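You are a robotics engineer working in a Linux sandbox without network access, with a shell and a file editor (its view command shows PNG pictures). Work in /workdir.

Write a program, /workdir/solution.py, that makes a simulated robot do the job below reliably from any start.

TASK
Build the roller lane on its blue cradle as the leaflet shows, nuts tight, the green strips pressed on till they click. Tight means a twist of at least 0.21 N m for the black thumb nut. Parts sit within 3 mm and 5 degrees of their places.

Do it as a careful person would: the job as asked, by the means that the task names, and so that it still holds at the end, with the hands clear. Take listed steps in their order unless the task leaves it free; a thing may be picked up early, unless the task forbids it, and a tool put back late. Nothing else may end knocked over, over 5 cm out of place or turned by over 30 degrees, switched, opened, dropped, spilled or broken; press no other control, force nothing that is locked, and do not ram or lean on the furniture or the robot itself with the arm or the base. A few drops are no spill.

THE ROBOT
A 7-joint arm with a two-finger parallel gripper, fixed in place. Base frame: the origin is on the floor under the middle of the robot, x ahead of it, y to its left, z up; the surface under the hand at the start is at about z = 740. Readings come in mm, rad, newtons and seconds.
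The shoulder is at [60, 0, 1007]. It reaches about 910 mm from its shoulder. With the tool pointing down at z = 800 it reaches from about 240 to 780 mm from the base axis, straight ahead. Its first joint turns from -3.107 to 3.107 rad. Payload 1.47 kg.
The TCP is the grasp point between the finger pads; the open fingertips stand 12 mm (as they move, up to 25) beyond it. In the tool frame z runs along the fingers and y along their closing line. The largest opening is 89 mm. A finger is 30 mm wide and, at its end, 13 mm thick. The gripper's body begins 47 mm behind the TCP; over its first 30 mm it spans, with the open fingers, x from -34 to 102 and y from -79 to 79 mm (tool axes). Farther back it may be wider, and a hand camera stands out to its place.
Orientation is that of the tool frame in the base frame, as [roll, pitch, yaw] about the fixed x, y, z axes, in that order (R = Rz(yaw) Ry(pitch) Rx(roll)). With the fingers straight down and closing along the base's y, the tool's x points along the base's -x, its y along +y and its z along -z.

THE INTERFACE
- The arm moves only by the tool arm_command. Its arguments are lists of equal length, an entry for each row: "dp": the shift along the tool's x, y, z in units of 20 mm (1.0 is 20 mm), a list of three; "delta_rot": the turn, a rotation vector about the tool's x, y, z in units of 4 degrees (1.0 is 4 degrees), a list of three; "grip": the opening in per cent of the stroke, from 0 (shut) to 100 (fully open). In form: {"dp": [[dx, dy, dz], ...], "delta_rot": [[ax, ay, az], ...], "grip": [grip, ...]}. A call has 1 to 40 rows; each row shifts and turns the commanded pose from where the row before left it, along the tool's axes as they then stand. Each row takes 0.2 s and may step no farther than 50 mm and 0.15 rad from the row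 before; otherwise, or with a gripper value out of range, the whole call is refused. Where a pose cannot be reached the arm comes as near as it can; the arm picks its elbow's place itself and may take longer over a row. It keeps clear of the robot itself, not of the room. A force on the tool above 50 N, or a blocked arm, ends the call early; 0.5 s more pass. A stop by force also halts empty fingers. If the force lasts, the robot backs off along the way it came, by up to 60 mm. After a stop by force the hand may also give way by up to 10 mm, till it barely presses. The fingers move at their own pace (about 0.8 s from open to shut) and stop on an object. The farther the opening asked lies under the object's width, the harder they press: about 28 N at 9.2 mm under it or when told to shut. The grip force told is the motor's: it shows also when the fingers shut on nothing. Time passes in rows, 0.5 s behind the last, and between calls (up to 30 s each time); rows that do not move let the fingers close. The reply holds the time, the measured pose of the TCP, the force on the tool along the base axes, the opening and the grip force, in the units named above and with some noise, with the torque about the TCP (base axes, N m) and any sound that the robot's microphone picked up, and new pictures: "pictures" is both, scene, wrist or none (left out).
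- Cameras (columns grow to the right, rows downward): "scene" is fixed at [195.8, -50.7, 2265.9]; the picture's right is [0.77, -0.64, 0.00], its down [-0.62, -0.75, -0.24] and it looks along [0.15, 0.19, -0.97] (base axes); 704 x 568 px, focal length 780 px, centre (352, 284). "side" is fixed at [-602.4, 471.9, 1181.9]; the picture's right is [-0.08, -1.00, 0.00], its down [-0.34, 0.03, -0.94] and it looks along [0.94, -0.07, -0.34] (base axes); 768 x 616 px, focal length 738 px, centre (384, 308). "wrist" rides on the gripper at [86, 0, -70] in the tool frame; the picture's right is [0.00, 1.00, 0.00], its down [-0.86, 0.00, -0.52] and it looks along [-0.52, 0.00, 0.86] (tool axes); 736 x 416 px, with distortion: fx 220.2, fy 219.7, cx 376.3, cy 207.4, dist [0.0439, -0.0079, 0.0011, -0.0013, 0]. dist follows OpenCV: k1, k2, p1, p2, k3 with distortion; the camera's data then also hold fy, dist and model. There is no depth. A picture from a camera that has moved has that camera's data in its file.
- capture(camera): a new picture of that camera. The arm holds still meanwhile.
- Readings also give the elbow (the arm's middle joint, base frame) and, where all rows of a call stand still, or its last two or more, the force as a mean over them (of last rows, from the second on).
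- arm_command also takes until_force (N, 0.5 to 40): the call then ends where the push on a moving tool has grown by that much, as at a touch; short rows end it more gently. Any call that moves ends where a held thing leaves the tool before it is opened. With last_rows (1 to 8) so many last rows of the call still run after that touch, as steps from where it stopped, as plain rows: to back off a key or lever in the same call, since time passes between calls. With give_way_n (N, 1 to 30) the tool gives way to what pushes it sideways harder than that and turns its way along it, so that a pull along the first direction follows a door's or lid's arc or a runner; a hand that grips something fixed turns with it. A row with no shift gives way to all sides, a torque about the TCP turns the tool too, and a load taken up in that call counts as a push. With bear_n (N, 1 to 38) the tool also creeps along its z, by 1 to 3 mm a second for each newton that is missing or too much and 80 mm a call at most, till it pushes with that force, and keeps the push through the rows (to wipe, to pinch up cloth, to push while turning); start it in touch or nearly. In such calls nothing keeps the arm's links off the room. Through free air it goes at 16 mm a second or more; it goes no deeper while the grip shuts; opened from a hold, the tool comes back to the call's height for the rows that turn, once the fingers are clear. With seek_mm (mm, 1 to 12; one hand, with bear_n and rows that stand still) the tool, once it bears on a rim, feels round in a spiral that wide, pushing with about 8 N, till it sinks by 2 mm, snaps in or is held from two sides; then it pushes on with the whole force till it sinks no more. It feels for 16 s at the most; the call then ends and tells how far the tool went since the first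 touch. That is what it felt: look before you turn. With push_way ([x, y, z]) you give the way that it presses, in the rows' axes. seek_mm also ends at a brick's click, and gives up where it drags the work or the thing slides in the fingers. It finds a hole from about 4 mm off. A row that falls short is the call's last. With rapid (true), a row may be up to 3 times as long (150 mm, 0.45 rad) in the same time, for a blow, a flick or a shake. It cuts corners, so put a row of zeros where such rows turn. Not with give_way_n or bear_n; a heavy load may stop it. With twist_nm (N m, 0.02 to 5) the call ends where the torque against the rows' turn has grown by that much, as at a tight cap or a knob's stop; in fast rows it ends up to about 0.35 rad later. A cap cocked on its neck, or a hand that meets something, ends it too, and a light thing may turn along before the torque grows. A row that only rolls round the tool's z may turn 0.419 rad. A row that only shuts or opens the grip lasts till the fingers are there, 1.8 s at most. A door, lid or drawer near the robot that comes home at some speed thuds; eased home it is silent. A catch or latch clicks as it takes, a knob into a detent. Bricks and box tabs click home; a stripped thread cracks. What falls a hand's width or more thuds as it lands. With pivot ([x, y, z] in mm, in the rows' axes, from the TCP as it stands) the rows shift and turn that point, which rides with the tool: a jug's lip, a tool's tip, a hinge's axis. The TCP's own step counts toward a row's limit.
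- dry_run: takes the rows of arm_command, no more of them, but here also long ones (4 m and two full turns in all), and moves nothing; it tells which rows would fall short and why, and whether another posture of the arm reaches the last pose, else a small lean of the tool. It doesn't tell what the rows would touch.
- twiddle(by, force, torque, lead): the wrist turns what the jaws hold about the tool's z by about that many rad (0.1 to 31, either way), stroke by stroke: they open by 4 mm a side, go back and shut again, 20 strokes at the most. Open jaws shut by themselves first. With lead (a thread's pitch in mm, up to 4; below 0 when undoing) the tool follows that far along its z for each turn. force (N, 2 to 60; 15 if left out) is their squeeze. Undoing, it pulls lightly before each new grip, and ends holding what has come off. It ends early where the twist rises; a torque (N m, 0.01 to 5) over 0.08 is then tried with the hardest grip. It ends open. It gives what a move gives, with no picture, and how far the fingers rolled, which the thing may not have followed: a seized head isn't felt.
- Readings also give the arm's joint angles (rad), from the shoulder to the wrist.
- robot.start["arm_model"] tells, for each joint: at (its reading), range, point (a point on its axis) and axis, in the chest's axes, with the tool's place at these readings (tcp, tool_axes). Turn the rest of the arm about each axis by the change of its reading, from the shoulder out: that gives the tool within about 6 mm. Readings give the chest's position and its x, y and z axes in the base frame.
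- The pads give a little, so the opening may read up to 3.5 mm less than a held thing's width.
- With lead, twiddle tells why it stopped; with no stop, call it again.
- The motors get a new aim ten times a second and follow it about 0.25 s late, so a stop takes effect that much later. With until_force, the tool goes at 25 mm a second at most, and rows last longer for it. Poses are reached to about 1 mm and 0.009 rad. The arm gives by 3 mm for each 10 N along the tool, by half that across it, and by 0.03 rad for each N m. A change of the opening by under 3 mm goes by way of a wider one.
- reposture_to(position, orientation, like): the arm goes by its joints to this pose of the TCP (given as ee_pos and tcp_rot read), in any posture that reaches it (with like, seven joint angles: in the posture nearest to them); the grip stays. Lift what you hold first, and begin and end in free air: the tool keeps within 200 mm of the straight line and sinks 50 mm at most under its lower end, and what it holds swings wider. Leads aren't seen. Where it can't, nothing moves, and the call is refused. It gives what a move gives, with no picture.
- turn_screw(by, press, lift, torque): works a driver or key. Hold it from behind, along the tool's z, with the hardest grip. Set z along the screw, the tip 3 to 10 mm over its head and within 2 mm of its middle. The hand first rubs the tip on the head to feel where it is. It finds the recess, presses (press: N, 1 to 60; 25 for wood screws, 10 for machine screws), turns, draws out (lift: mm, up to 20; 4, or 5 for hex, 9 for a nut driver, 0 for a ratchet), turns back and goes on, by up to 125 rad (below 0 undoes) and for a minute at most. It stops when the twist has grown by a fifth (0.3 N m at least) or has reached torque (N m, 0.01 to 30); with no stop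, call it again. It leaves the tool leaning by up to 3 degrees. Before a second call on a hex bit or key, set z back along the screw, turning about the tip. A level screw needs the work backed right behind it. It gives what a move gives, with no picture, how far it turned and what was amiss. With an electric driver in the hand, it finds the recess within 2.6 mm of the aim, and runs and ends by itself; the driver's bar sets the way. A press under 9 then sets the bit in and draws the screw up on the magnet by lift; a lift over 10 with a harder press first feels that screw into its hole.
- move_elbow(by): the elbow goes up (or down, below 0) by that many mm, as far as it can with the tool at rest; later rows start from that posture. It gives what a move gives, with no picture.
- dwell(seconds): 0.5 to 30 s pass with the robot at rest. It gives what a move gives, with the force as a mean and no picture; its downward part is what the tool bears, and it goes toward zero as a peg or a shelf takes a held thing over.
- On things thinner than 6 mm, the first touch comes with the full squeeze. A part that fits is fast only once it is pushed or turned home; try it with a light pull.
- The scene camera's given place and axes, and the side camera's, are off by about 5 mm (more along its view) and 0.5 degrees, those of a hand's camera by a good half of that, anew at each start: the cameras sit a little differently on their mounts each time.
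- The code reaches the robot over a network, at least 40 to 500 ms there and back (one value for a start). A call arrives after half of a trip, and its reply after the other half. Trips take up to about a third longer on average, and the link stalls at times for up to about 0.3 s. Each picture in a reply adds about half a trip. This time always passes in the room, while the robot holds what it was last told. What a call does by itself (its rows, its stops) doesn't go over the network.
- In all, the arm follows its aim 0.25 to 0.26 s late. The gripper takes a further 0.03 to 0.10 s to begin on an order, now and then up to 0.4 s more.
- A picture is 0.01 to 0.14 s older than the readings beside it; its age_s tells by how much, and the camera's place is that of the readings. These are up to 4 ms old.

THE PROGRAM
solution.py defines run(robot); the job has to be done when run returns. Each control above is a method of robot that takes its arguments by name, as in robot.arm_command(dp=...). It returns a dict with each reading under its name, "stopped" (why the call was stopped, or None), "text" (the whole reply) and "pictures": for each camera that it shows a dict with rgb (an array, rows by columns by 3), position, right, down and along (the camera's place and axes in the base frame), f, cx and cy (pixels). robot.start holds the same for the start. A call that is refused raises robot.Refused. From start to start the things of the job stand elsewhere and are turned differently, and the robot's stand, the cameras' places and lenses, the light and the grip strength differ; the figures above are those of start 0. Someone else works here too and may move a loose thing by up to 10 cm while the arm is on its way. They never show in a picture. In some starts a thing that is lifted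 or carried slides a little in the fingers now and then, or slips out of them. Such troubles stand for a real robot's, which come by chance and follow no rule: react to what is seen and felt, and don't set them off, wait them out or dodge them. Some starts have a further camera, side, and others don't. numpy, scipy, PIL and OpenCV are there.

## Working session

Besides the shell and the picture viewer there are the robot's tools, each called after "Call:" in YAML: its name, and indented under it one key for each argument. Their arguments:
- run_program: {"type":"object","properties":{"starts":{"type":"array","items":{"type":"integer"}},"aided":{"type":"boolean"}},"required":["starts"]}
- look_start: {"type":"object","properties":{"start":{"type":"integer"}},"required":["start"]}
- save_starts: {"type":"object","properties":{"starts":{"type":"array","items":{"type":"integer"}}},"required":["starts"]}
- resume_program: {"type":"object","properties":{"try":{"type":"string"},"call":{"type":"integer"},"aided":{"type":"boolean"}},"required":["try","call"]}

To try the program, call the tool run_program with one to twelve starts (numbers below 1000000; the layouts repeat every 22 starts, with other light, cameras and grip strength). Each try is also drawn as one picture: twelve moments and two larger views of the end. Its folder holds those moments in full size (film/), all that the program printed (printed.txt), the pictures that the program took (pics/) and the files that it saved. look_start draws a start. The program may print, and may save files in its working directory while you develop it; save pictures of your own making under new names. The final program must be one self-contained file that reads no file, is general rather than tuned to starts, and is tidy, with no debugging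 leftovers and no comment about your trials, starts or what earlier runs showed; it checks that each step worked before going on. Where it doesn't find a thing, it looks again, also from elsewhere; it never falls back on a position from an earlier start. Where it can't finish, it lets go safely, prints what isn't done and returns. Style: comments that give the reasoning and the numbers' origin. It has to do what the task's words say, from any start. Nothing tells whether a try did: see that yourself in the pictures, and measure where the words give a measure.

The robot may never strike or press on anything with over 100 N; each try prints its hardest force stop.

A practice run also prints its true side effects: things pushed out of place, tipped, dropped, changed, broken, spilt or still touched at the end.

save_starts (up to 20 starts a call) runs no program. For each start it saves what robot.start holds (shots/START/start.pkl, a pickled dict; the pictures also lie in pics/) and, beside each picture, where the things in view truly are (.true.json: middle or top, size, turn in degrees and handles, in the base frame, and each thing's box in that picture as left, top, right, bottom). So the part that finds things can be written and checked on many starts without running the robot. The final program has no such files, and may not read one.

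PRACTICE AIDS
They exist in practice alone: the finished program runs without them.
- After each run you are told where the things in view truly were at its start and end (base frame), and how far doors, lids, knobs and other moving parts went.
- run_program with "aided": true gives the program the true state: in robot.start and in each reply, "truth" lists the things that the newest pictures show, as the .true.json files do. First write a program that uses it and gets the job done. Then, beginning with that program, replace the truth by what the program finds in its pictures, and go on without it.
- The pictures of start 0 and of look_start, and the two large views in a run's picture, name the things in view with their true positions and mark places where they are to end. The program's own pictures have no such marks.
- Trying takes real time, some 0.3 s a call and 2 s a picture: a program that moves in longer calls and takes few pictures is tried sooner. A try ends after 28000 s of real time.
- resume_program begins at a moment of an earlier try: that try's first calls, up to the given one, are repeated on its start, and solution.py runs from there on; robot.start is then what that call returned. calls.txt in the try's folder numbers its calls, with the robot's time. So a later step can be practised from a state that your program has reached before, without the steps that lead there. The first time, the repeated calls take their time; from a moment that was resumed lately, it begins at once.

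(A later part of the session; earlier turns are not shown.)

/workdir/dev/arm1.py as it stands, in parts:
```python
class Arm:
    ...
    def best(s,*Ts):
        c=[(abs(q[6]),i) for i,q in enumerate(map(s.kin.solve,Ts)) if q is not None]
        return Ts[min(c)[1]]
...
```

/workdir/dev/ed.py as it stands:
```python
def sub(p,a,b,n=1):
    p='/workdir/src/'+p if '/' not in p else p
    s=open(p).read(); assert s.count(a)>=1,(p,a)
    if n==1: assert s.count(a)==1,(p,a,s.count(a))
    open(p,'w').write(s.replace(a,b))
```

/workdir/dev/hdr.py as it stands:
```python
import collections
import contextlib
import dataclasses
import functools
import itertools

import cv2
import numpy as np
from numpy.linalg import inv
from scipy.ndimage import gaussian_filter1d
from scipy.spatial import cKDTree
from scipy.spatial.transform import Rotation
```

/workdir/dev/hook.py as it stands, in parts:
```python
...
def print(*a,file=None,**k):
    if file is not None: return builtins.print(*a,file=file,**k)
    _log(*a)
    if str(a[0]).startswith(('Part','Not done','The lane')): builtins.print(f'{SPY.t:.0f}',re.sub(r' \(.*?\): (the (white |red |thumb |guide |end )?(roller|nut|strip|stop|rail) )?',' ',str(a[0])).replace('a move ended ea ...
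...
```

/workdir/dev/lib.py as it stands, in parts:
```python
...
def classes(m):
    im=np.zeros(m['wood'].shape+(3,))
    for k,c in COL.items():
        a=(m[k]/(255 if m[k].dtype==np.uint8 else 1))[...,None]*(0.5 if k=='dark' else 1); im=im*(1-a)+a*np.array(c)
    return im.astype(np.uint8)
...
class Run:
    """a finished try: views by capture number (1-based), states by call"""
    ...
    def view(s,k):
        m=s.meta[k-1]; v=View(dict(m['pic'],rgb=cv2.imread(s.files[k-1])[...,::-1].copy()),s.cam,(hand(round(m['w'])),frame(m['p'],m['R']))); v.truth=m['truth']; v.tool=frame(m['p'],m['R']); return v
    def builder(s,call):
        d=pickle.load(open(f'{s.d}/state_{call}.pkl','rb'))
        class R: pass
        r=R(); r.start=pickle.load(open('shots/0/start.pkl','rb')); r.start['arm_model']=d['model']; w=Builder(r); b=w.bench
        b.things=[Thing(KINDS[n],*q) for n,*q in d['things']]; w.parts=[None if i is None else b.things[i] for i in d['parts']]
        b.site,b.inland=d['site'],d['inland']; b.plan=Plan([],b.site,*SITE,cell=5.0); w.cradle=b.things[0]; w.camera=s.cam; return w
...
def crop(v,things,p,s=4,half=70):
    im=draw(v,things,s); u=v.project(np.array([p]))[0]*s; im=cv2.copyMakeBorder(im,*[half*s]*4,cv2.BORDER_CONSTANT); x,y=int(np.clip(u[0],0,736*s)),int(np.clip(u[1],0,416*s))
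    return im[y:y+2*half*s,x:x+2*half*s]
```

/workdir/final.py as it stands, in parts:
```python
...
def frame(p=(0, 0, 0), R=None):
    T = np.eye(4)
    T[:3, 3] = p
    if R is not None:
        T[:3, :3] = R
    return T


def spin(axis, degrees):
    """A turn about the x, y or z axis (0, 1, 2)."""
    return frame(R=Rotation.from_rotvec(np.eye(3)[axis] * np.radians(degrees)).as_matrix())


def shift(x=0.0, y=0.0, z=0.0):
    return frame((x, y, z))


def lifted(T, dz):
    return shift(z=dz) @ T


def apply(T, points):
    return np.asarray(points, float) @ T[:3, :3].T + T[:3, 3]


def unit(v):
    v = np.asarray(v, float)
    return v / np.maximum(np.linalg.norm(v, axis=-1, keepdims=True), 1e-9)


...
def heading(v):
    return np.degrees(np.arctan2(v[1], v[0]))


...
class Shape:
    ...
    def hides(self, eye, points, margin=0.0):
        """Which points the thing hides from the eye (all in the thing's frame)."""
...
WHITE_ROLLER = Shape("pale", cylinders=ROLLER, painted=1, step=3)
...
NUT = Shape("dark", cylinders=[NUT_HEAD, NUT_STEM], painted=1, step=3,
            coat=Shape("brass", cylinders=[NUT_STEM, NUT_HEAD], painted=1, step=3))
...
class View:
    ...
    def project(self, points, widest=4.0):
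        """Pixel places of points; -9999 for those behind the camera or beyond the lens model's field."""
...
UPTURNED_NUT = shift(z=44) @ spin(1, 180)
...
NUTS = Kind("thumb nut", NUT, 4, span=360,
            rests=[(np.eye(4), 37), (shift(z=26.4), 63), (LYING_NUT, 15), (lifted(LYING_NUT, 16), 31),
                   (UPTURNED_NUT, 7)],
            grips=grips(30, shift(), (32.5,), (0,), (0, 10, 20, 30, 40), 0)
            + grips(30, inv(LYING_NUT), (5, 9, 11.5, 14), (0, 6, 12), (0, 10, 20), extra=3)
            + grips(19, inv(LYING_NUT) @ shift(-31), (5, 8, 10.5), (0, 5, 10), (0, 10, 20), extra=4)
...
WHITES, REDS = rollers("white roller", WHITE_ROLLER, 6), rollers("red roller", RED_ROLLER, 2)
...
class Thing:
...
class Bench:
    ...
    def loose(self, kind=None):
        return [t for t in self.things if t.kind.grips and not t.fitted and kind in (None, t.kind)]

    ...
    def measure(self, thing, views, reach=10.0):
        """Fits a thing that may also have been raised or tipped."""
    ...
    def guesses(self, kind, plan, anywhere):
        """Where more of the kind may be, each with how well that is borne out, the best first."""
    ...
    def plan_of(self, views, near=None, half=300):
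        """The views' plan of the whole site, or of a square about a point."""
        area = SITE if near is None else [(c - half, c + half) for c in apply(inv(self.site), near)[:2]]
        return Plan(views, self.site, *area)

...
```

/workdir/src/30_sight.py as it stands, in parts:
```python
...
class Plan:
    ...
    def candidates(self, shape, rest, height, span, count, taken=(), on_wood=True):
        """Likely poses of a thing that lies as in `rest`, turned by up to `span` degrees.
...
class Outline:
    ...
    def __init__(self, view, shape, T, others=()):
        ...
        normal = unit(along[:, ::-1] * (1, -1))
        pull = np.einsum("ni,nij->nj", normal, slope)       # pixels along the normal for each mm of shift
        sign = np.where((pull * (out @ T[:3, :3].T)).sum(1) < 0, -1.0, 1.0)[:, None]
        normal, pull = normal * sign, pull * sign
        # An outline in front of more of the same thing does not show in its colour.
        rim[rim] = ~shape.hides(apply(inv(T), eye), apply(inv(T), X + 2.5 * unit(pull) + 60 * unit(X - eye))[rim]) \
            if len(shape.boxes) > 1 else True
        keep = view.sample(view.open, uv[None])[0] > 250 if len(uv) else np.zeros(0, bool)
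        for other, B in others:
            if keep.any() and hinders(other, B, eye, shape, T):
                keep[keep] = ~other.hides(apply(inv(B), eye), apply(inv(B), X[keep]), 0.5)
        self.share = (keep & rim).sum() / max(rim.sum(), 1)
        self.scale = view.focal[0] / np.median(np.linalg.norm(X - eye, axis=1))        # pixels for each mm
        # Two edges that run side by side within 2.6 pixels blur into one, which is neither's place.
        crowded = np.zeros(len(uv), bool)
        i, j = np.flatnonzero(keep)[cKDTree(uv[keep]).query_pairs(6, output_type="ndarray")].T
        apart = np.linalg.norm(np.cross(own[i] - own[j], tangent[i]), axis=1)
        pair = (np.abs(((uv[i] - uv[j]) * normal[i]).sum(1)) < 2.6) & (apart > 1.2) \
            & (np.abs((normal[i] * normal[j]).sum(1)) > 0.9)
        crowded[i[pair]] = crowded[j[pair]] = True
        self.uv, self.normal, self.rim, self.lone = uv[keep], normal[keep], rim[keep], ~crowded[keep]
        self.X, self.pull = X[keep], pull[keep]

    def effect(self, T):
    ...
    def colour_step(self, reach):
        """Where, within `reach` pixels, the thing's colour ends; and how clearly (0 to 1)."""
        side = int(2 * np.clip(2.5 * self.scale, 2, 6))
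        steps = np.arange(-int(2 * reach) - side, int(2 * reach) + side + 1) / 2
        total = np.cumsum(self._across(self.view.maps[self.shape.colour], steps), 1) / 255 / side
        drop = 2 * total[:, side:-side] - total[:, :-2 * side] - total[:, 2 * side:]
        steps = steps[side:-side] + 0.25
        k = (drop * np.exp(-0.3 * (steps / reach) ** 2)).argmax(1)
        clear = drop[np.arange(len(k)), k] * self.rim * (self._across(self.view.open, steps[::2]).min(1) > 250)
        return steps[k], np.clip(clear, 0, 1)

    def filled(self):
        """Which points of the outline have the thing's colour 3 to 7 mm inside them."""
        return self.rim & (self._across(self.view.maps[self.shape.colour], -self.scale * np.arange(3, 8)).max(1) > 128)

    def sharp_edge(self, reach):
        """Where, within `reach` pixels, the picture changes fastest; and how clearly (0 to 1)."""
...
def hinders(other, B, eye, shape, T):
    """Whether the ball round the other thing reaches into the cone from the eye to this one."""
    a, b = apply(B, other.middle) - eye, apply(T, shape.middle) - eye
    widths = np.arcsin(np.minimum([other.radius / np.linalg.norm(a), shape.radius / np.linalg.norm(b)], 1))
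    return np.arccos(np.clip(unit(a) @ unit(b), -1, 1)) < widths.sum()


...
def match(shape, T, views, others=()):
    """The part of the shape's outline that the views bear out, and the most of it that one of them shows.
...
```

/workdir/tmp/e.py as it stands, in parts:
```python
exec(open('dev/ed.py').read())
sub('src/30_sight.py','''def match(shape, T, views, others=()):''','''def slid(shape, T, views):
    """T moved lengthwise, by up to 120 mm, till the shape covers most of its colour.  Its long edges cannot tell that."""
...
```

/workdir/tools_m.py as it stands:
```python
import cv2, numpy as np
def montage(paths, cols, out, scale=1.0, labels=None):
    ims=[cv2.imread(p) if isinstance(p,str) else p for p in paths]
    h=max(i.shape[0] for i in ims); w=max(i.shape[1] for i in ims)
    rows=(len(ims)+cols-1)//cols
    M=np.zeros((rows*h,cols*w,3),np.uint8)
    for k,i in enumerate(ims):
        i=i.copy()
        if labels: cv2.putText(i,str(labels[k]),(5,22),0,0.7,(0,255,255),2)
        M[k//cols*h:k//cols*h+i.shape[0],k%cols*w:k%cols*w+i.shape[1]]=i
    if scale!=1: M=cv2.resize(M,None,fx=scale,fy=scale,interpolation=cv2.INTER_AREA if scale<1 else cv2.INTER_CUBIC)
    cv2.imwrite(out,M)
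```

View /workdir/t.png

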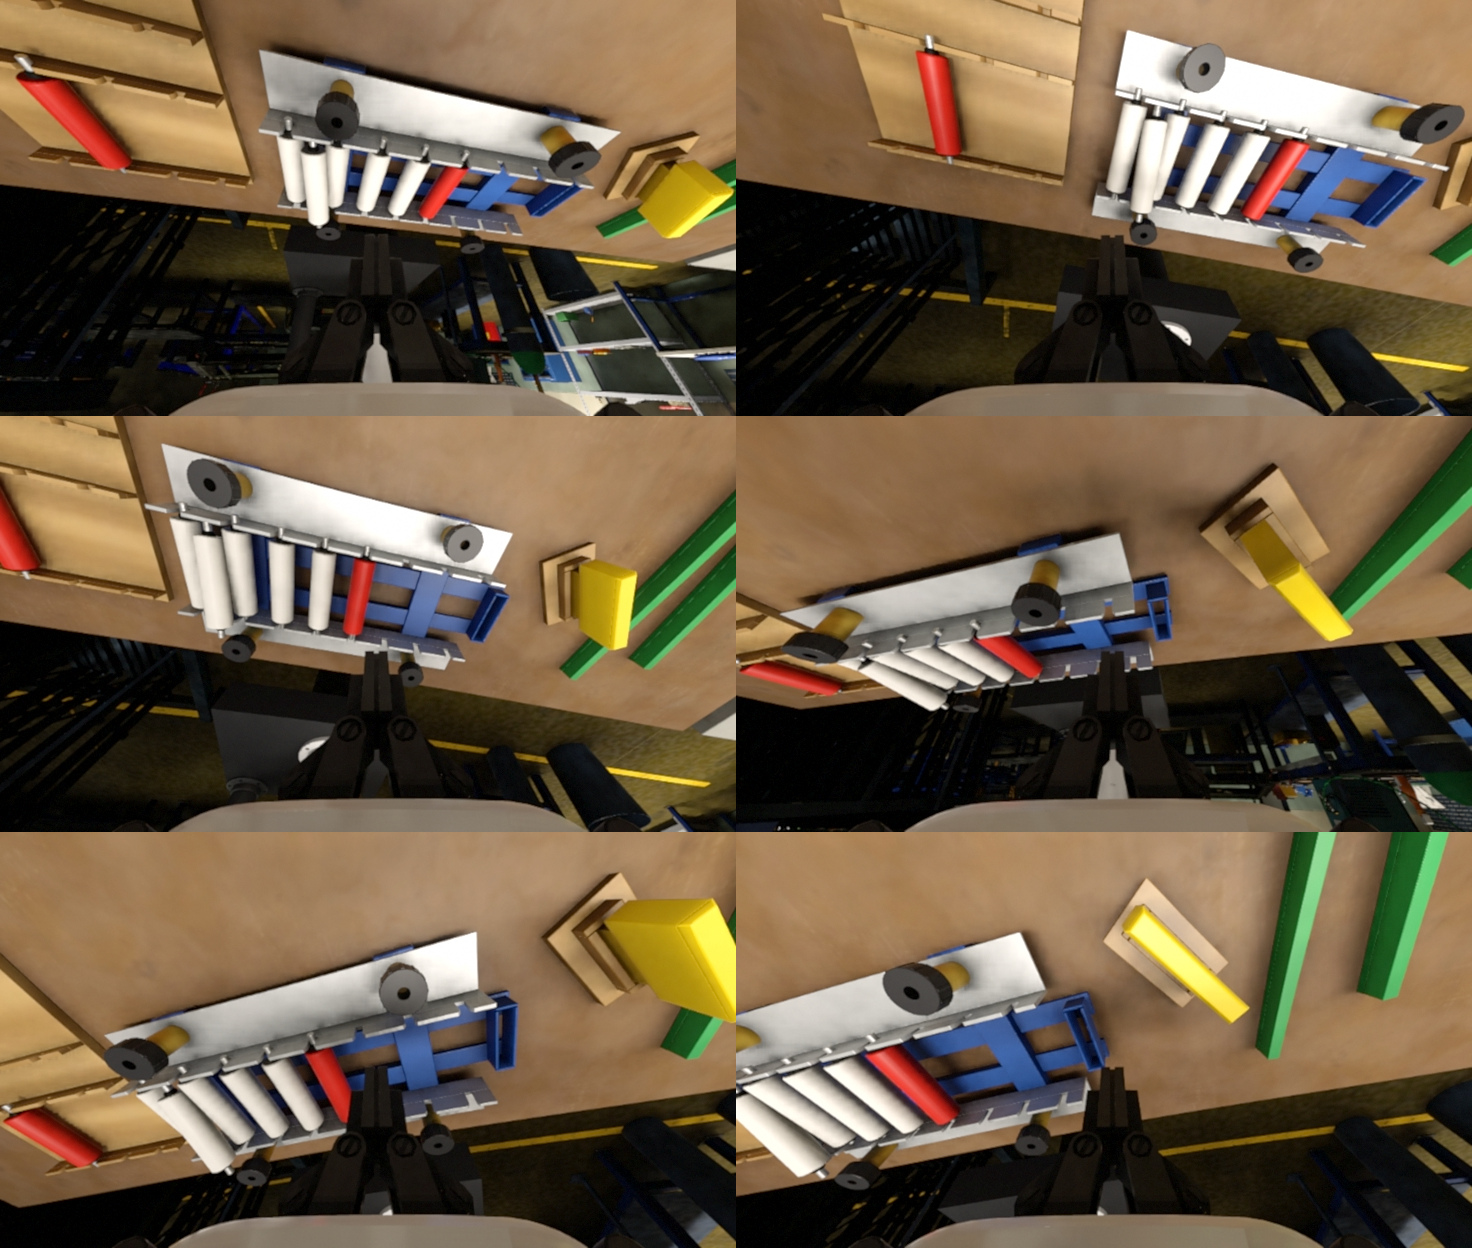

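```bash
cd /workdir; export OMP_NUM_THREADS=1 OPENBLAS_NUM_THREADS=1; cp -r src bak/src_h0; python3 - <<'E'
exec(open('dev/ed.py').read())
sub('src/30_sight.py','''        for other, B in others:
            if keep.any() and hinders(other, B, eye, shape, T):
                keep[keep] = ~other.hides(apply(inv(B), eye), apply(inv(B), X[keep]), 0.5)
''','''        blends = np.zeros(len(uv), bool)                    # in front of another of its kind
        for other, B in others:
            if keep.any() and hinders(other, B, eye, shape, T):
                keep[keep] = ~other.hides(apply(inv(B), eye), apply(inv(B), X[keep]), 0.5)
                blends |= other is shape and other.hides(apply(inv(B), eye), apply(inv(B), beyond))
''')
sub('src/30_sight.py','''        rim[rim] = ~shape.hides(apply(inv(T), eye), apply(inv(T), X + 2.5 * unit(pull) + 60 * unit(X - eye))[rim]) \\
            if len(shape.boxes) > 1 else True
''','''        beyond = X + 2.5 * unit(pull) + 60 * unit(X - eye)
        if len(shape.boxes) > 1:
            rim[rim] = ~shape.hides(apply(inv(T), eye), apply(inv(T), beyond[rim]))
''')
sub('src/30_sight.py','''        self.X, self.pull = X[keep], pull[keep]
''','''        self.X, self.pull, self.blends = X[keep], pull[keep], blends[keep]
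''')
sub('src/30_sight.py','''        return steps[k], np.clip(clear, 0, 1)
''','''        found = np.array([steps[k], np.clip(clear, 0, 1)])
        # In front of another of its kind its colour goes on, and only a line of shade shows.
        if self.blends.any():
            offset, clear = self.sharp_edge(reach)
            found = np.where(self.blends & (found[1] < 0.3), [offset, clear * self.filled()], found)
        return found
''')
E
cat > tmp/n45.py <<'E'
exec(open('dev/lib.py').read())
r=Run('027_start243'); w=r.builder(814); b=w.bench
rel=lambda T:(lambda D:f"{D[:3,3].round(1)} y{heading(D[:3,0]):.1f} p{np.degrees(np.arcsin(D[2,0])):.1f}")(inv(b.site)@T)
t=[t for t in b.loose(WHITES) if abs((inv(b.site)@t.pose)[0,3]+351)<10][0]; b.things.remove(t)
tr=frame((430,146,792))@spin(2,-174); print('truth',rel(tr))
for ks in ((179,180,181),(182,183,184),tuple(range(188,194))):
    V=[r.view(k) for k in ks]; print(ks,'at truth',b.match(Thing(WHITES,tr),V))
    for x in (-120,-80,-40):
        for y in (0,):
            T,a=b.measure(Thing(WHITES,b.site@shift(x,y,56)@spin(2,90)),V); print('  ',x,rel(T),round(a,2))
    plan=b.plan_of(V,tr[:3,3])
    taken=[(t.kind.shape,t.pose) for t in b.things if t.kind.shape.colour=='pale']
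    print([(round(s,2),rel(T)) for s,T in plan.candidates(WHITE_ROLLER,shift(z=56),56,180,4,taken,False)])
    print([(round(q,2),rel(t.pose)) for q,t in b.guesses(WHITES,plan,True)[:3]])
E
python3 tmp/n45.py
```

```text
truth [-115.7   -8.1   52.2] y-84.2 p0.0
(179, 180, 181) at truth (np.float64(0.4518011120490542), np.float64(0.9885057471264368))
   -120 [-116.6   -5.    59.9] y99.1 p-1.1 0.47
   -80 [-88.8   4.5  56.4] y92.2 p-2.9 0.18
   -40 [-16.4  -2.9  47.2] y88.6 p6.7 0.42
[(np.float64(0.32), '[112.3 -41.1  56. ] y9.0 p-0.0'), (np.float64(0.22), '[-100.7  102.9   56. ] y9.0 p-0.0')]
[(np.float64(0.19), '[118.5  48.2  11. ] y2.1 p-0.0'), (np.float64(0.06), '[129.4 -42.   47.8] y12.8 p-4.3'), (np.float64(0.06), '[-94.1 103.4  72. ] y2.6 p5.5')]
(182, 183, 184) at truth (np.float64(0.22503904471290087), np.float64(0.7674418604651163))
   -120 [-113.5    1.1   54.7] y92.2 p-5.2 0.31
   -80 [-96.5   0.5  42.6] y85.3 p0.8 0.29
   -40 [-53.5  -5.1  42.4] y91.2 p-0.6 0.41
[(np.float64(0.4), '[112.3 -38.1  56. ] y9.0 p-0.0'), (np.float64(0.38), '[ 1.3 -5.1 56. ] y99.0 p-0.0'), (np.float64(0.35), '[-43.7  -2.1  56. ] y90.0 p0.0'), (np.float64(0.28), '[-118.7   15.9   56. ] y81.0 p0.0')]
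[(np.float64(0.27), '[-189.2  -77.8   11. ] y78.6 p0.0'), (np.float64(0.11), '[114.4 -41.6  47.7] y11.9 p1.8'), (np.float64(0.09), '[ 5.2  7.3 69.9] y97.0 p9.6')]
(188, 189, 190, 191, 192, 193) at truth (np.float64(0.41319719052635406), np.float64(0.9777777777777777))
   -120 [-112.5  -11.2   56. ] y90.4 p-0.0 0.42
   -80 [-72.1  -3.6  59.9] y85.1 p-5.4 0.17
   -40 [-38.6  -1.1  56. ] y94.9 p3.7 0.27
[(np.float64(0.24), '[  73.3 -167.1   56. ] y99.0 p-0.0'), (np.float64(0.23), '[109.3 279.9  56. ] y171.0 p0.0'), (np.float64(0.2), '[76.3  0.9 56. ] y0.0 p-0.0'), (np.float64(0.2), '[-319.7  135.9   56. ] y171.0 p0.0')]
[(np.float64(0.06), '[  83.3 -133.1   22. ] y67.6 p-0.0'), (np.float64(0.06), '[82.1  2.5 69.1] y-2.3 p-2.7'), (np.float64(0.05), '[105.8 289.5  56.3] y172.7 p-0.0')]
```

```bash
cd /workdir; export OMP_NUM_THREADS=1 OPENBLAS_NUM_THREADS=1; cat > tmp/n46.py <<'E'
exec(open('dev/lib.py').read())
r=Run('027_start243'); w=r.builder(814); b=w.bench
rel=lambda T:(lambda D:f"{D[:3,3].round(1)} y{heading(D[:3,0]):.1f} p{np.degrees(np.arcsin(D[2,0])):.1f}")(inv(b.site)@T)
t=[t for t in b.loose(WHITES) if abs((inv(b.site)@t.pose)[0,3]+351)<10][0]; b.things.remove(t)
print([ (t['name'],t['centre'],t['yaw'],t['tilt'],t.get('size')) for t in r.view(180).truth if 'roller' in t['name']][:2])
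for ks in ((179,180,181),(196,197,198)):
    V=[r.view(k) for k in ks]; print(ks)
    for x in (-120,-80,-40):
        t0=time.time(); R=[]
        for y,p,yaw in itertools.product((-9,0,9),(-8,0,8),(85,95)):
            T,a=b.measure(Thing(WHITES,b.site@shift(x,y,53)@spin(2,yaw)@spin(1,p)),V,5); R.append((a,T))
        R.sort(key=lambda r:-r[0]); print('  ',x,round(time.time()-t0),[(round(float(a),2),rel(T)) for a,T in R[:3]])
        if x==-120: best=R[0][1]
    if ks[0]==179: cv2.imwrite('t.png',np.hstack([crop(v,[(WHITE_ROLLER,best)],best[:3,3],3,75) for v in V]))
E
python3 tmp/n46.py
```

```text
[('white roller', [438.0, 129.0, 777.0], -179.0, 0, [112.0, 22.0, 22.0]), ('white roller', [430.0, 146.0, 792.0], -174.0, 13, [112.0, 22.0, 22.0])]
(179, 180, 181)
   -120 6 [(0.74, '[-114.6   -7.4   52.6] y95.8 p-12.2'), (0.73, '[-114.6   -7.4   52.6] y95.8 p-12.2'), (0.73, '[-114.6   -7.4   52.6] y95.8 p-12.2')]
   -80 6 [(0.24, '[-84.8   8.6  48.5] y80.6 p-8.5'), (0.2, '[-85.   12.7  52.4] y90.2 p-7.0'), (0.2, '[-86.    8.6  50. ] y81.0 p1.5')]
   -40 6 [(0.28, '[-43.6   7.1  47. ] y78.6 p-9.1'), (0.28, '[-39.2   2.2  39. ] y87.4 p4.0'), (0.27, '[-40.3  -2.5  41. ] y91.3 p-4.4')]
(196, 197, 198)
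   -120 7 [(0.51, '[-114.9   -7.2   55.6] y94.0 p-3.0'), (0.5, '[-113.2   -7.8   56.2] y89.2 p-0.0'), (0.49, '[-113.2   -7.8   56.2] y89.2 p-0.0')]
   -80 5 [(0.36, '[-91.2   2.2  44.7] y82.5 p10.6'), (0.35, '[-91.6  -1.   45.8] y100.1 p-10.3'), (0.35, '[-93.2 -11.4  42.3] y82.4 p10.0')]
   -40 6 [(0.62, '[-59.2 -17.9  35.8] y87.9 p3.6'), (0.62, '[-57.8  -5.5  38.1] y87.4 p3.9'), (0.53, '[-57.1   0.9  39.3] y87.2 p3.3')]
```

View /workdir/t.png

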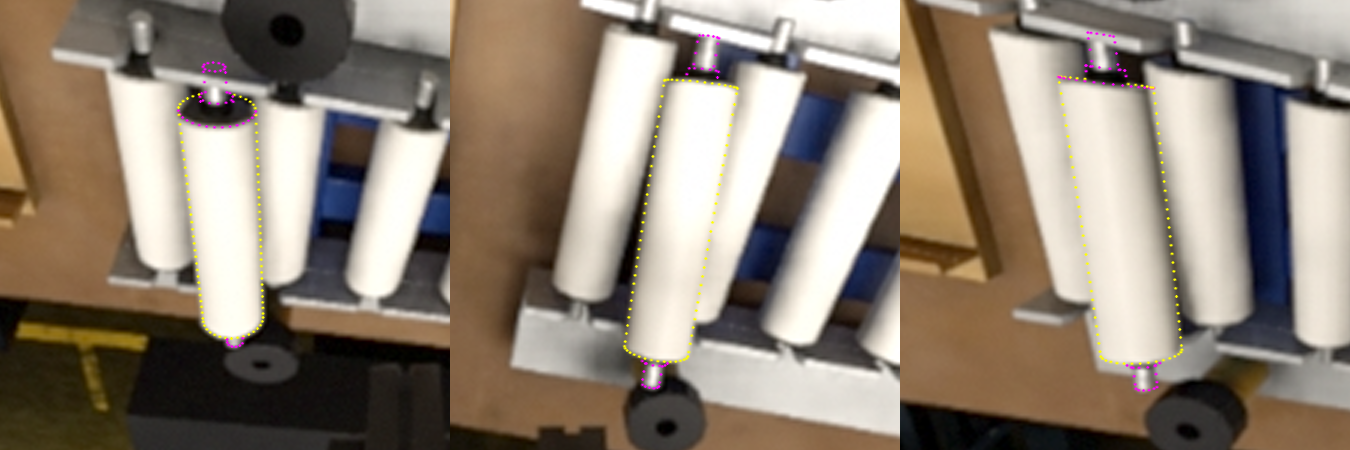

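```bash
cd /workdir; export OMP_NUM_THREADS=1 OPENBLAS_NUM_THREADS=1; n=$(grep -n "STEP 5" runs/027_start245/log.txt | head -1 | cut -d: -f1); sed -n "$n,+42p" runs/027_start245/log.txt | sed 's/np.float64//g' | cut -c1-210
```

```text
856 #490 p141 ==== STEP 5 thumb nut
856 #490 p141 SEARCH None
874 #503 p147   follow 6 tray [-299.1   62.4   -0.9] y0.6 p-0.1 r-0.1 m0.46 moved 0.2 
874 #503 p147 discover 6 False 0s missing {'thumb nut': 1}
874 #503 p147   guesses thumb nut [((0.13), '[ -74.9 -144.5   26.4] y-0.0 p0.0 r0.0'), ((0.12), '[610.3 258.9  26.4] y0.0 p-0.0 r-0.0'), ((0.1), '[631.  -76.8  -6. ] y-0.0 p-6.7 r-0.7')]
891 #509 p150   guesses thumb nut [((0.03), '[-113.3 -147.7   22.9] y0.1 p-1.2 r3.7'), ((0.03), '[  -7.2 -144.3   26.6] y0.0 p0.1 r-0.0'), ((0.02), '[ -40.9 -145.4   24.5] y-0.0 p-0.6 r4.8')]
891 #509 p150 discover 3 True 2s missing {'thumb nut': 1}
901 #515 p153   guesses thumb nut []
901 #515 p153 discover 3 True 1s missing {'thumb nut': 1}
908 #521 p156   guesses thumb nut []
908 #521 p156 discover 3 True 1s missing {'thumb nut': 1}
915 #527 p159   guesses thumb nut []
915 #527 p159 discover 3 True 1s missing {'thumb nut': 1}
915 #527 p159 PICK thumb nut [496.1  24.4   0.6] y0.0 p0.1 r-0.0
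922 #535 p162   measure 3 thumb nut [495.9  24.2   0.6] y-0.0 p0.1 r-0.0 m0.78 moved 0.2  err[ 1.   1.2 -0.1] yaw 30.4 tilt 0 
925 #538 p163   follow 1 thumb nut [495.7  23.9   0.6] y-0.0 p0.1 r-0.0 m0.88 moved 0.4  err[ 0.8  0.9 -0.1] yaw 30.4 tilt 0 
925 #538 p163   measure 4 thumb nut [495.9  24.1   0.6] y-0.0 p0.1 r-0.0 m0.79 moved 0.2  err[ 0.9  1.  -0. ] yaw 30.4 tilt 0 
932 #543 p163   feel False [496.2  24.7  19.9] y-150.2 p0.1 r0.2 F [0.1, -0.4, -0.2] M [0.02, -0.01, -0.02]
938 #546 p163 ######## CHAOS thumb nut [168.7 -62.8  66.2] y-149.3 p-0.0 r0.2
Part 5 (thumb nut): a move ended early (chaos thumb nut).
942 #549 p163 SEARCH [440.   97.4 866.8]
948 #556 p166   follow 3 tray [-299.6   58.3   -0.8] y0.6 p-0.1 r-0.1 m0.54 moved 4.1 
948 #556 p166 discover 3 False 0s missing {'thumb nut': 2}
948 #556 p166   guesses thumb nut [((0.59), '[292.9 -29.9   9.9] y81.6 p-79.6 r-0.1'), ((0.09), '[126.8  48.3   3.7] y-88.9 p-73.1 r0.0'), ((0.08), '[-103.6  -85.8   25.4] y29.8 p-79.6 r-0.1')]
960 #562 p169   guesses thumb nut [((0.6), '[292.8 -30.7   9.8] y81.5 p-79.6 r-0.1'), ((0.04), '[294.6  34.6  30.5] y-0.0 p-1.0 r-0.5'), ((0.03), '[247.2 -90.8  32.7] y0.0 p-0.2 r-1.9')]
960 #562 p169 discover 3 True 2s missing {'thumb nut': 1}
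       thumb nut [292.8 -30.7   9.8] y81.5 p-79.6 r-0.1
967 #566 p171   guesses thumb nut [((0.13), '[102.3  -2.6  17.3] y27.2 p-76.9 r-0.5'), ((0.1), '[ 63.1 -29.7  26.4] y-0.0 p-0.0 r0.0'), ((0.1), '[68.7 61.7 17.8] y-0.0 p-0.7 r-4.6')]
967 #566 p171 discover 2 True 3s missing {'thumb nut': 1}
987 #578 p177   follow 6 tray [-299.1   58.6   -0.9] y0.6 p-0.0 r-0.0 m0.24 moved 0.6 
987 #578 p177 discover 6 False 2s missing {'thumb nut': 1}
       tray [-299.1   62.3   -0.8] y0.6 p-0.0 r-0.0
987 #578 p177   measure 6 white roller [292.4 -30.5   8.3] y90.6 p1.5 r-0.2 m0.00 moved 4.6  err[ 3.7 29.2 -3.2] yaw 1.0 tilt 167 
987 #578 p177 GONE [('white roller', '[292.4 -30.5   8.3] y90.6 p1.5 r-0.2')]
987 #578 p177 discover 6 False 0s missing {'white roller': 1, 'thumb nut': 1}
987 #578 p177   guesses white roller [((0.69), '[322.9 -30.9  11.5] y90.0 p-0.0 r-0.1'), ((0.21), '[214.1 407.3  50.6] y90.6 p2.4 r-0.4')]
1001 #584 p180   guesses white roller [((0.71), '[323.  -32.7  11.5] y89.8 p0.0 r-0.1')]
1001 #584 p180 discover 3 True 2s missing {'thumb nut': 1}
       white roller [323.  -32.7  11.5] y89.8 p0.0 r-0.1
1001 #584 p180   guesses thumb nut [((0.14), '[ -75.  -144.3   26.4] y0.0 p-0.0 r0.0'), ((0.13), '[609.9 259.8  26.4] y0.0 p-0.0 r-0.0'), ((0.07), '[627.6 264.8   0. ] y0.0 p-0.0 r0.0')]
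1019 #590 p183   guesses thumb nut [((0.03), '[  -7.4 -145.8   23.1] y0.1 p-1.5 r4.0'), ((0.02), '[-115.3 -149.    26.4] y-0.1 p0.1 r-0.0'), ((0.01), '[-138.9 -150.1   23.8] y-0.0 p-2.0 r-0.3')]
1019 #590 p183 discover 3 True 2s missing {'thumb nut': 1}
1028 #596 p186   guesses thumb nut []
```

```bash
cd /workdir; export OMP_NUM_THREADS=1 OPENBLAS_NUM_THREADS=1; grep -n "STEP\|Part\|CHAOS\|SEARCH\|PICK\|PUT" runs/027_start245/log.txt | head -32 | cut -c1-130; ls runs/027_start245/
```

```text
22:52 #27 p12 SEARCH None
30:112 #46 p21 ==== STEP 1 rail
32:112 #46 p21 PICK white roller [-171.9   10.9   10.7] y110.1 p-0.1 r-0.1
38:138 #62 p25 PUT DOWN [290. -35.  11.] y90.0 p0.0 r0.0
42:154 #71 p26 PICK rail [ 28.6 126.9  -0.3] y-177.5 p0.0 r0.1
48:185 #94 p30 ######## CHAOS rail [ 41.8 101.9  52.5] y-88.5 p0.0 r0.4
49:Part 1 (rail): a move ended early (chaos rail).
50:189 #97 p30 SEARCH [461.6 308.2 848.2]
58:230 #116 p39 ==== STEP 1 rail
59:230 #116 p39 PICK rail [ 42.4 101.9  22.6] y-109.2 p-4.4 r2.5
72:276 #150 p47 ==== STEP 2 rail
73:276 #150 p47 PICK rail [ -8.2 228.4  -0.9] y0.2 p0.0 r0.3
84:326 #181 p55 ==== STEP 3 thumb nut
85:326 #181 p55 PICK thumb nut [253.9  45.6   0.3] y-0.0 p0.0 r-0.0
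90:348 #199 p59 ######## CHAOS thumb nut [120.1  -3.7  64.7] y-119.7 p-0.1 r0.2
91:Part 3 (thumb nut): a move ended early (chaos thumb nut).
92:352 #202 p59 SEARCH [447.7 174.7 866.3]
112:453 #265 p89 ==== STEP 3 thumb nut
113:453 #265 p89 SEARCH None
126:520 #304 p107 PICK thumb nut [214.7 253.8   0.1] y-0.0 p0.1 r-0.0
140:660 #380 p115 ==== STEP 4 thumb nut
141:660 #380 p115 SEARCH None
153:724 #418 p133 PICK thumb nut [484.4 118.5   0.5] y-0.0 p0.1 r-0.1
167:856 #490 p141 ==== STEP 5 thumb nut
168:856 #490 p141 SEARCH None
180:915 #527 p159 PICK thumb nut [496.1  24.4   0.6] y0.0 p0.1 r-0.0
185:938 #546 p163 ######## CHAOS thumb nut [168.7 -62.8  66.2] y-149.3 p-0.0 r0.2
186:Part 5 (thumb nut): a move ended early (chaos thumb nut).
187:942 #549 p163 SEARCH [440.   97.4 866.8]
216:1053 #616 p195 ==== STEP 5 thumb nut
217:1053 #616 p195 SEARCH None
231:1125 #655 p213 PICK thumb nut [292.8 -30.7   9.8] y81.5 p-79.6 r-0.1
cal.pkl
calls.txt
film
film.png
log.txt
meta.pkl
moves.txt
pics
printed.txt
solution.py
state_1030.pkl
state_1159.pkl
state_116.pkl
state_1243.pkl
state_1288.pkl
state_1371.pkl
state_1418.pkl
state_1463.pkl
state_150.pkl
state_1506.pkl
state_1551.pkl
state_1598.pkl
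state_1641.pkl
state_181.pkl
state_265.pkl
state_380.pkl
state_46.pkl
state_490.pkl
state_616.pkl
state_707.pkl
state_869.pkl
state_987.pkl
```

View /workdir/runs/027_start245/film.png

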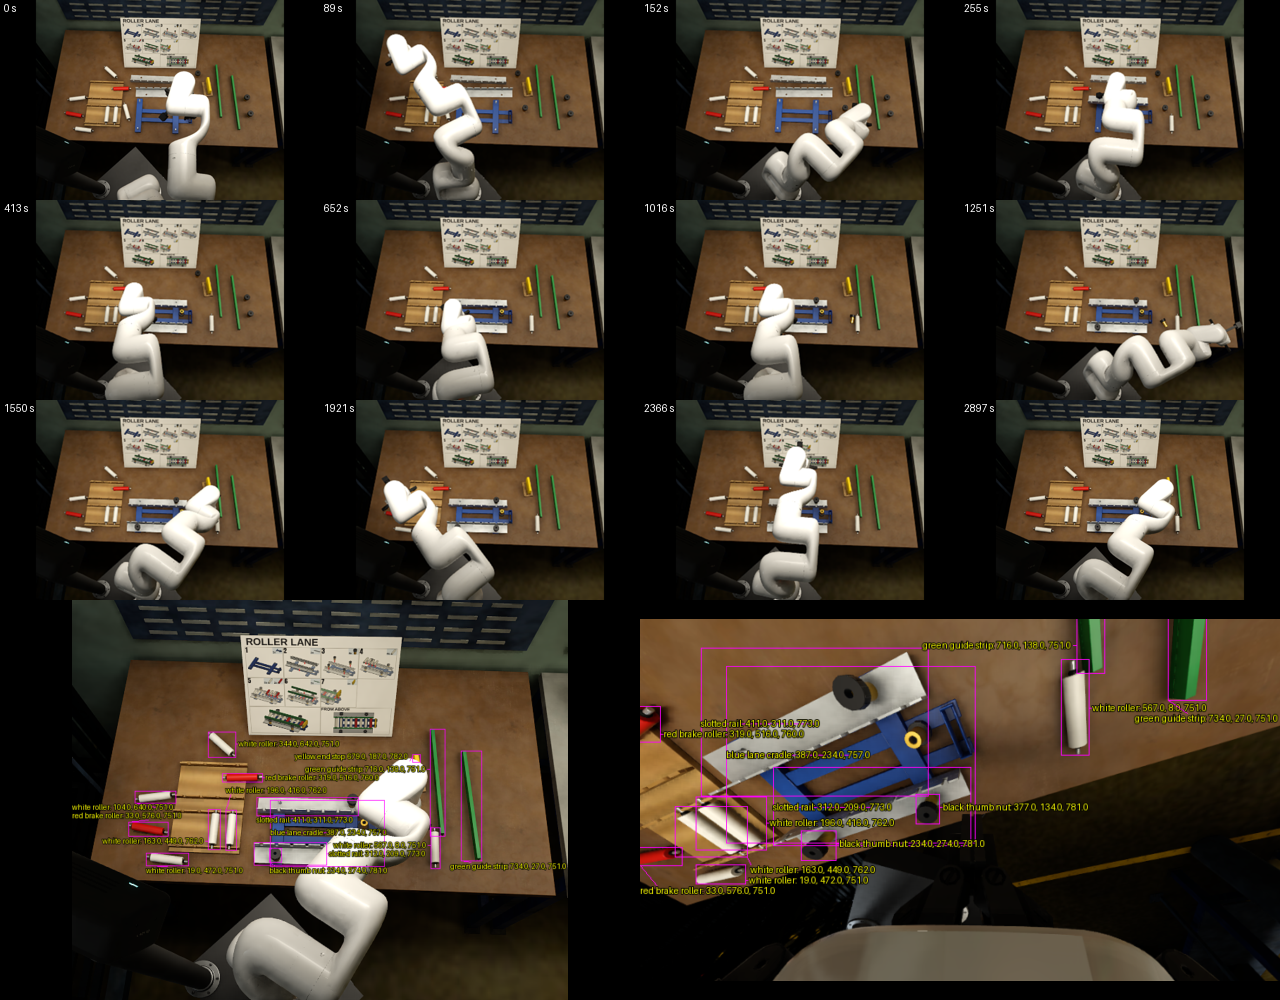

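```bash
cd /workdir; export OMP_NUM_THREADS=1 OPENBLAS_NUM_THREADS=1; sed -n 92,97p runs/027_start245/log.txt | sed 's/np.float64//g' | cut -c1-210; cat > tmp/n47.py <<'E'
exec(open('dev/lib.py').read())
r=Run('027_start245'); w=r.builder(265); b=w.bench
rel=lambda T:(lambda D:f"{D[:3,3].round(1)} y{heading(D[:3,0]):.1f} p{np.degrees(np.arcsin(D[2,0])):.1f} z{D[2,2]:.2f}")(inv(b.site)@T)
V=[r.view(k) for k in (60,61,62)]
p=apply(b.site,(135,0,25))
plan=b.plan_of(V,p)
taken=[(t.kind.shape,t.pose) for t in b.things if t.kind.shape.colour=='dark']
for rest,h in NUTS.rests[-1:]+[(lifted(UPTURNED_NUT,8),15),(lifted(UPTURNED_NUT,8),40)]:
    C=plan.candidates(NUT,rest,h,1,4,taken,False)
    print(h,[(round(float(s),2),rel(T),rel(b.measure(Thing(NUTS,T),V)[0]),round(float(b.measure(Thing(NUTS,T),V)[1]),2)) for s,T in C])
best=None
for x in (126,131,136,141):
    T,a=b.measure(Thing(NUTS,b.site@shift(x,0,8)@UPTURNED_NUT),V); print(rel(T),a)
    if best is None or a>best[0]: best=a,T
def cl(v):
    u=v.project(np.array([p]))[0].astype(int); return cv2.resize(classes(v.maps)[u[1]-50:u[1]+50,u[0]-50:u[0]+50],None,fx=4,fy=4,interpolation=0)
cv2.imwrite('t.png',np.vstack([np.hstack([crop(v,[(NUT,best[1])],p,4,50) for v in V]),np.hstack([cl(v) for v in V])]))
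E
python3 tmp/n47.py
```

```text
352 #202 p59 SEARCH [447.7 174.7 866.3]
358 #209 p62   follow 3 tray [-299.8   58.1   -1.2] y0.7 p-0.2 r-0.1 m0.49 moved 0.5 
358 #209 p62 discover 3 False 0s missing {'thumb nut': 1}
358 #209 p62   guesses thumb nut [((0.1), '[  22.1 -148.9   20.9] y-0.0 p0.8 r1.0'), ((0.1), '[124.4   5.9  32.8] y90.9 p-82.5 r0.3'), ((0.06), '[147.   16.8  36.2] y-153.5 p-76.0 r0.9')]
369 #215 p65   guesses thumb nut [((0.02), '[ -15.7 -149.1   19.4] y0.0 p-1.3 r1.2'), ((0.01), '[ -45.  -153.3   26.5] y-0.0 p0.1 r-0.0')]
369 #215 p65 discover 3 True 2s missing {'thumb nut': 1}
7 [(0.37, '[111.   9.  44.] y-180.0 p-0.0 z-1.00', '[110.6   9.9  44. ] y180.0 p0.0 z-1.00', 0.11), (0.27, '[138.  -3.  44.] y-180.0 p-0.0 z-1.00', '[141.6  -5.   44.3] y179.9 p-4.1 z-0.99', 0.08), (0.21, '[ 117. -273.   44.] y-180.0 p-0.0 z-1.00', '[ 115.2 -268.8   44. ] y180.0 p0.0 z-1.00', 0.0)]
15 [(0.37, '[111.   9.  52.] y-180.0 p-0.0 z-1.00', '[111.8   7.   44.2] y180.0 p-0.1 z-1.00', 0.16), (0.25, '[ 129. -276.   52.] y-180.0 p-0.0 z-1.00', '[ 127.8 -277.1   52. ] y-180.0 p0.0 z-1.00', 0.0), (0.22, '[ 114. -261.   52.] y-180.0 p-0.0 z-1.00', '[ 113. -257.   52.] y180.0 p0.0 z-1.00', 0.0)]
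40 [(0.43, '[123.  12.  52.] y-180.0 p-0.0 z-1.00', '[125.2  13.8  46.3] y-179.7 p0.6 z-0.99', 0.24)]
[131.9  -0.   36. ] y179.7 p5.1 z-0.99 0.1472280759057249
[131.1  -0.   36.4] y179.9 p3.6 z-1.00 0.1330521681319294
[145.9  -3.   50.4] y-180.0 p-2.8 z-1.00 0.0
[149.   -0.4  53.7] y-179.9 p-6.8 z-0.99 0.0
```

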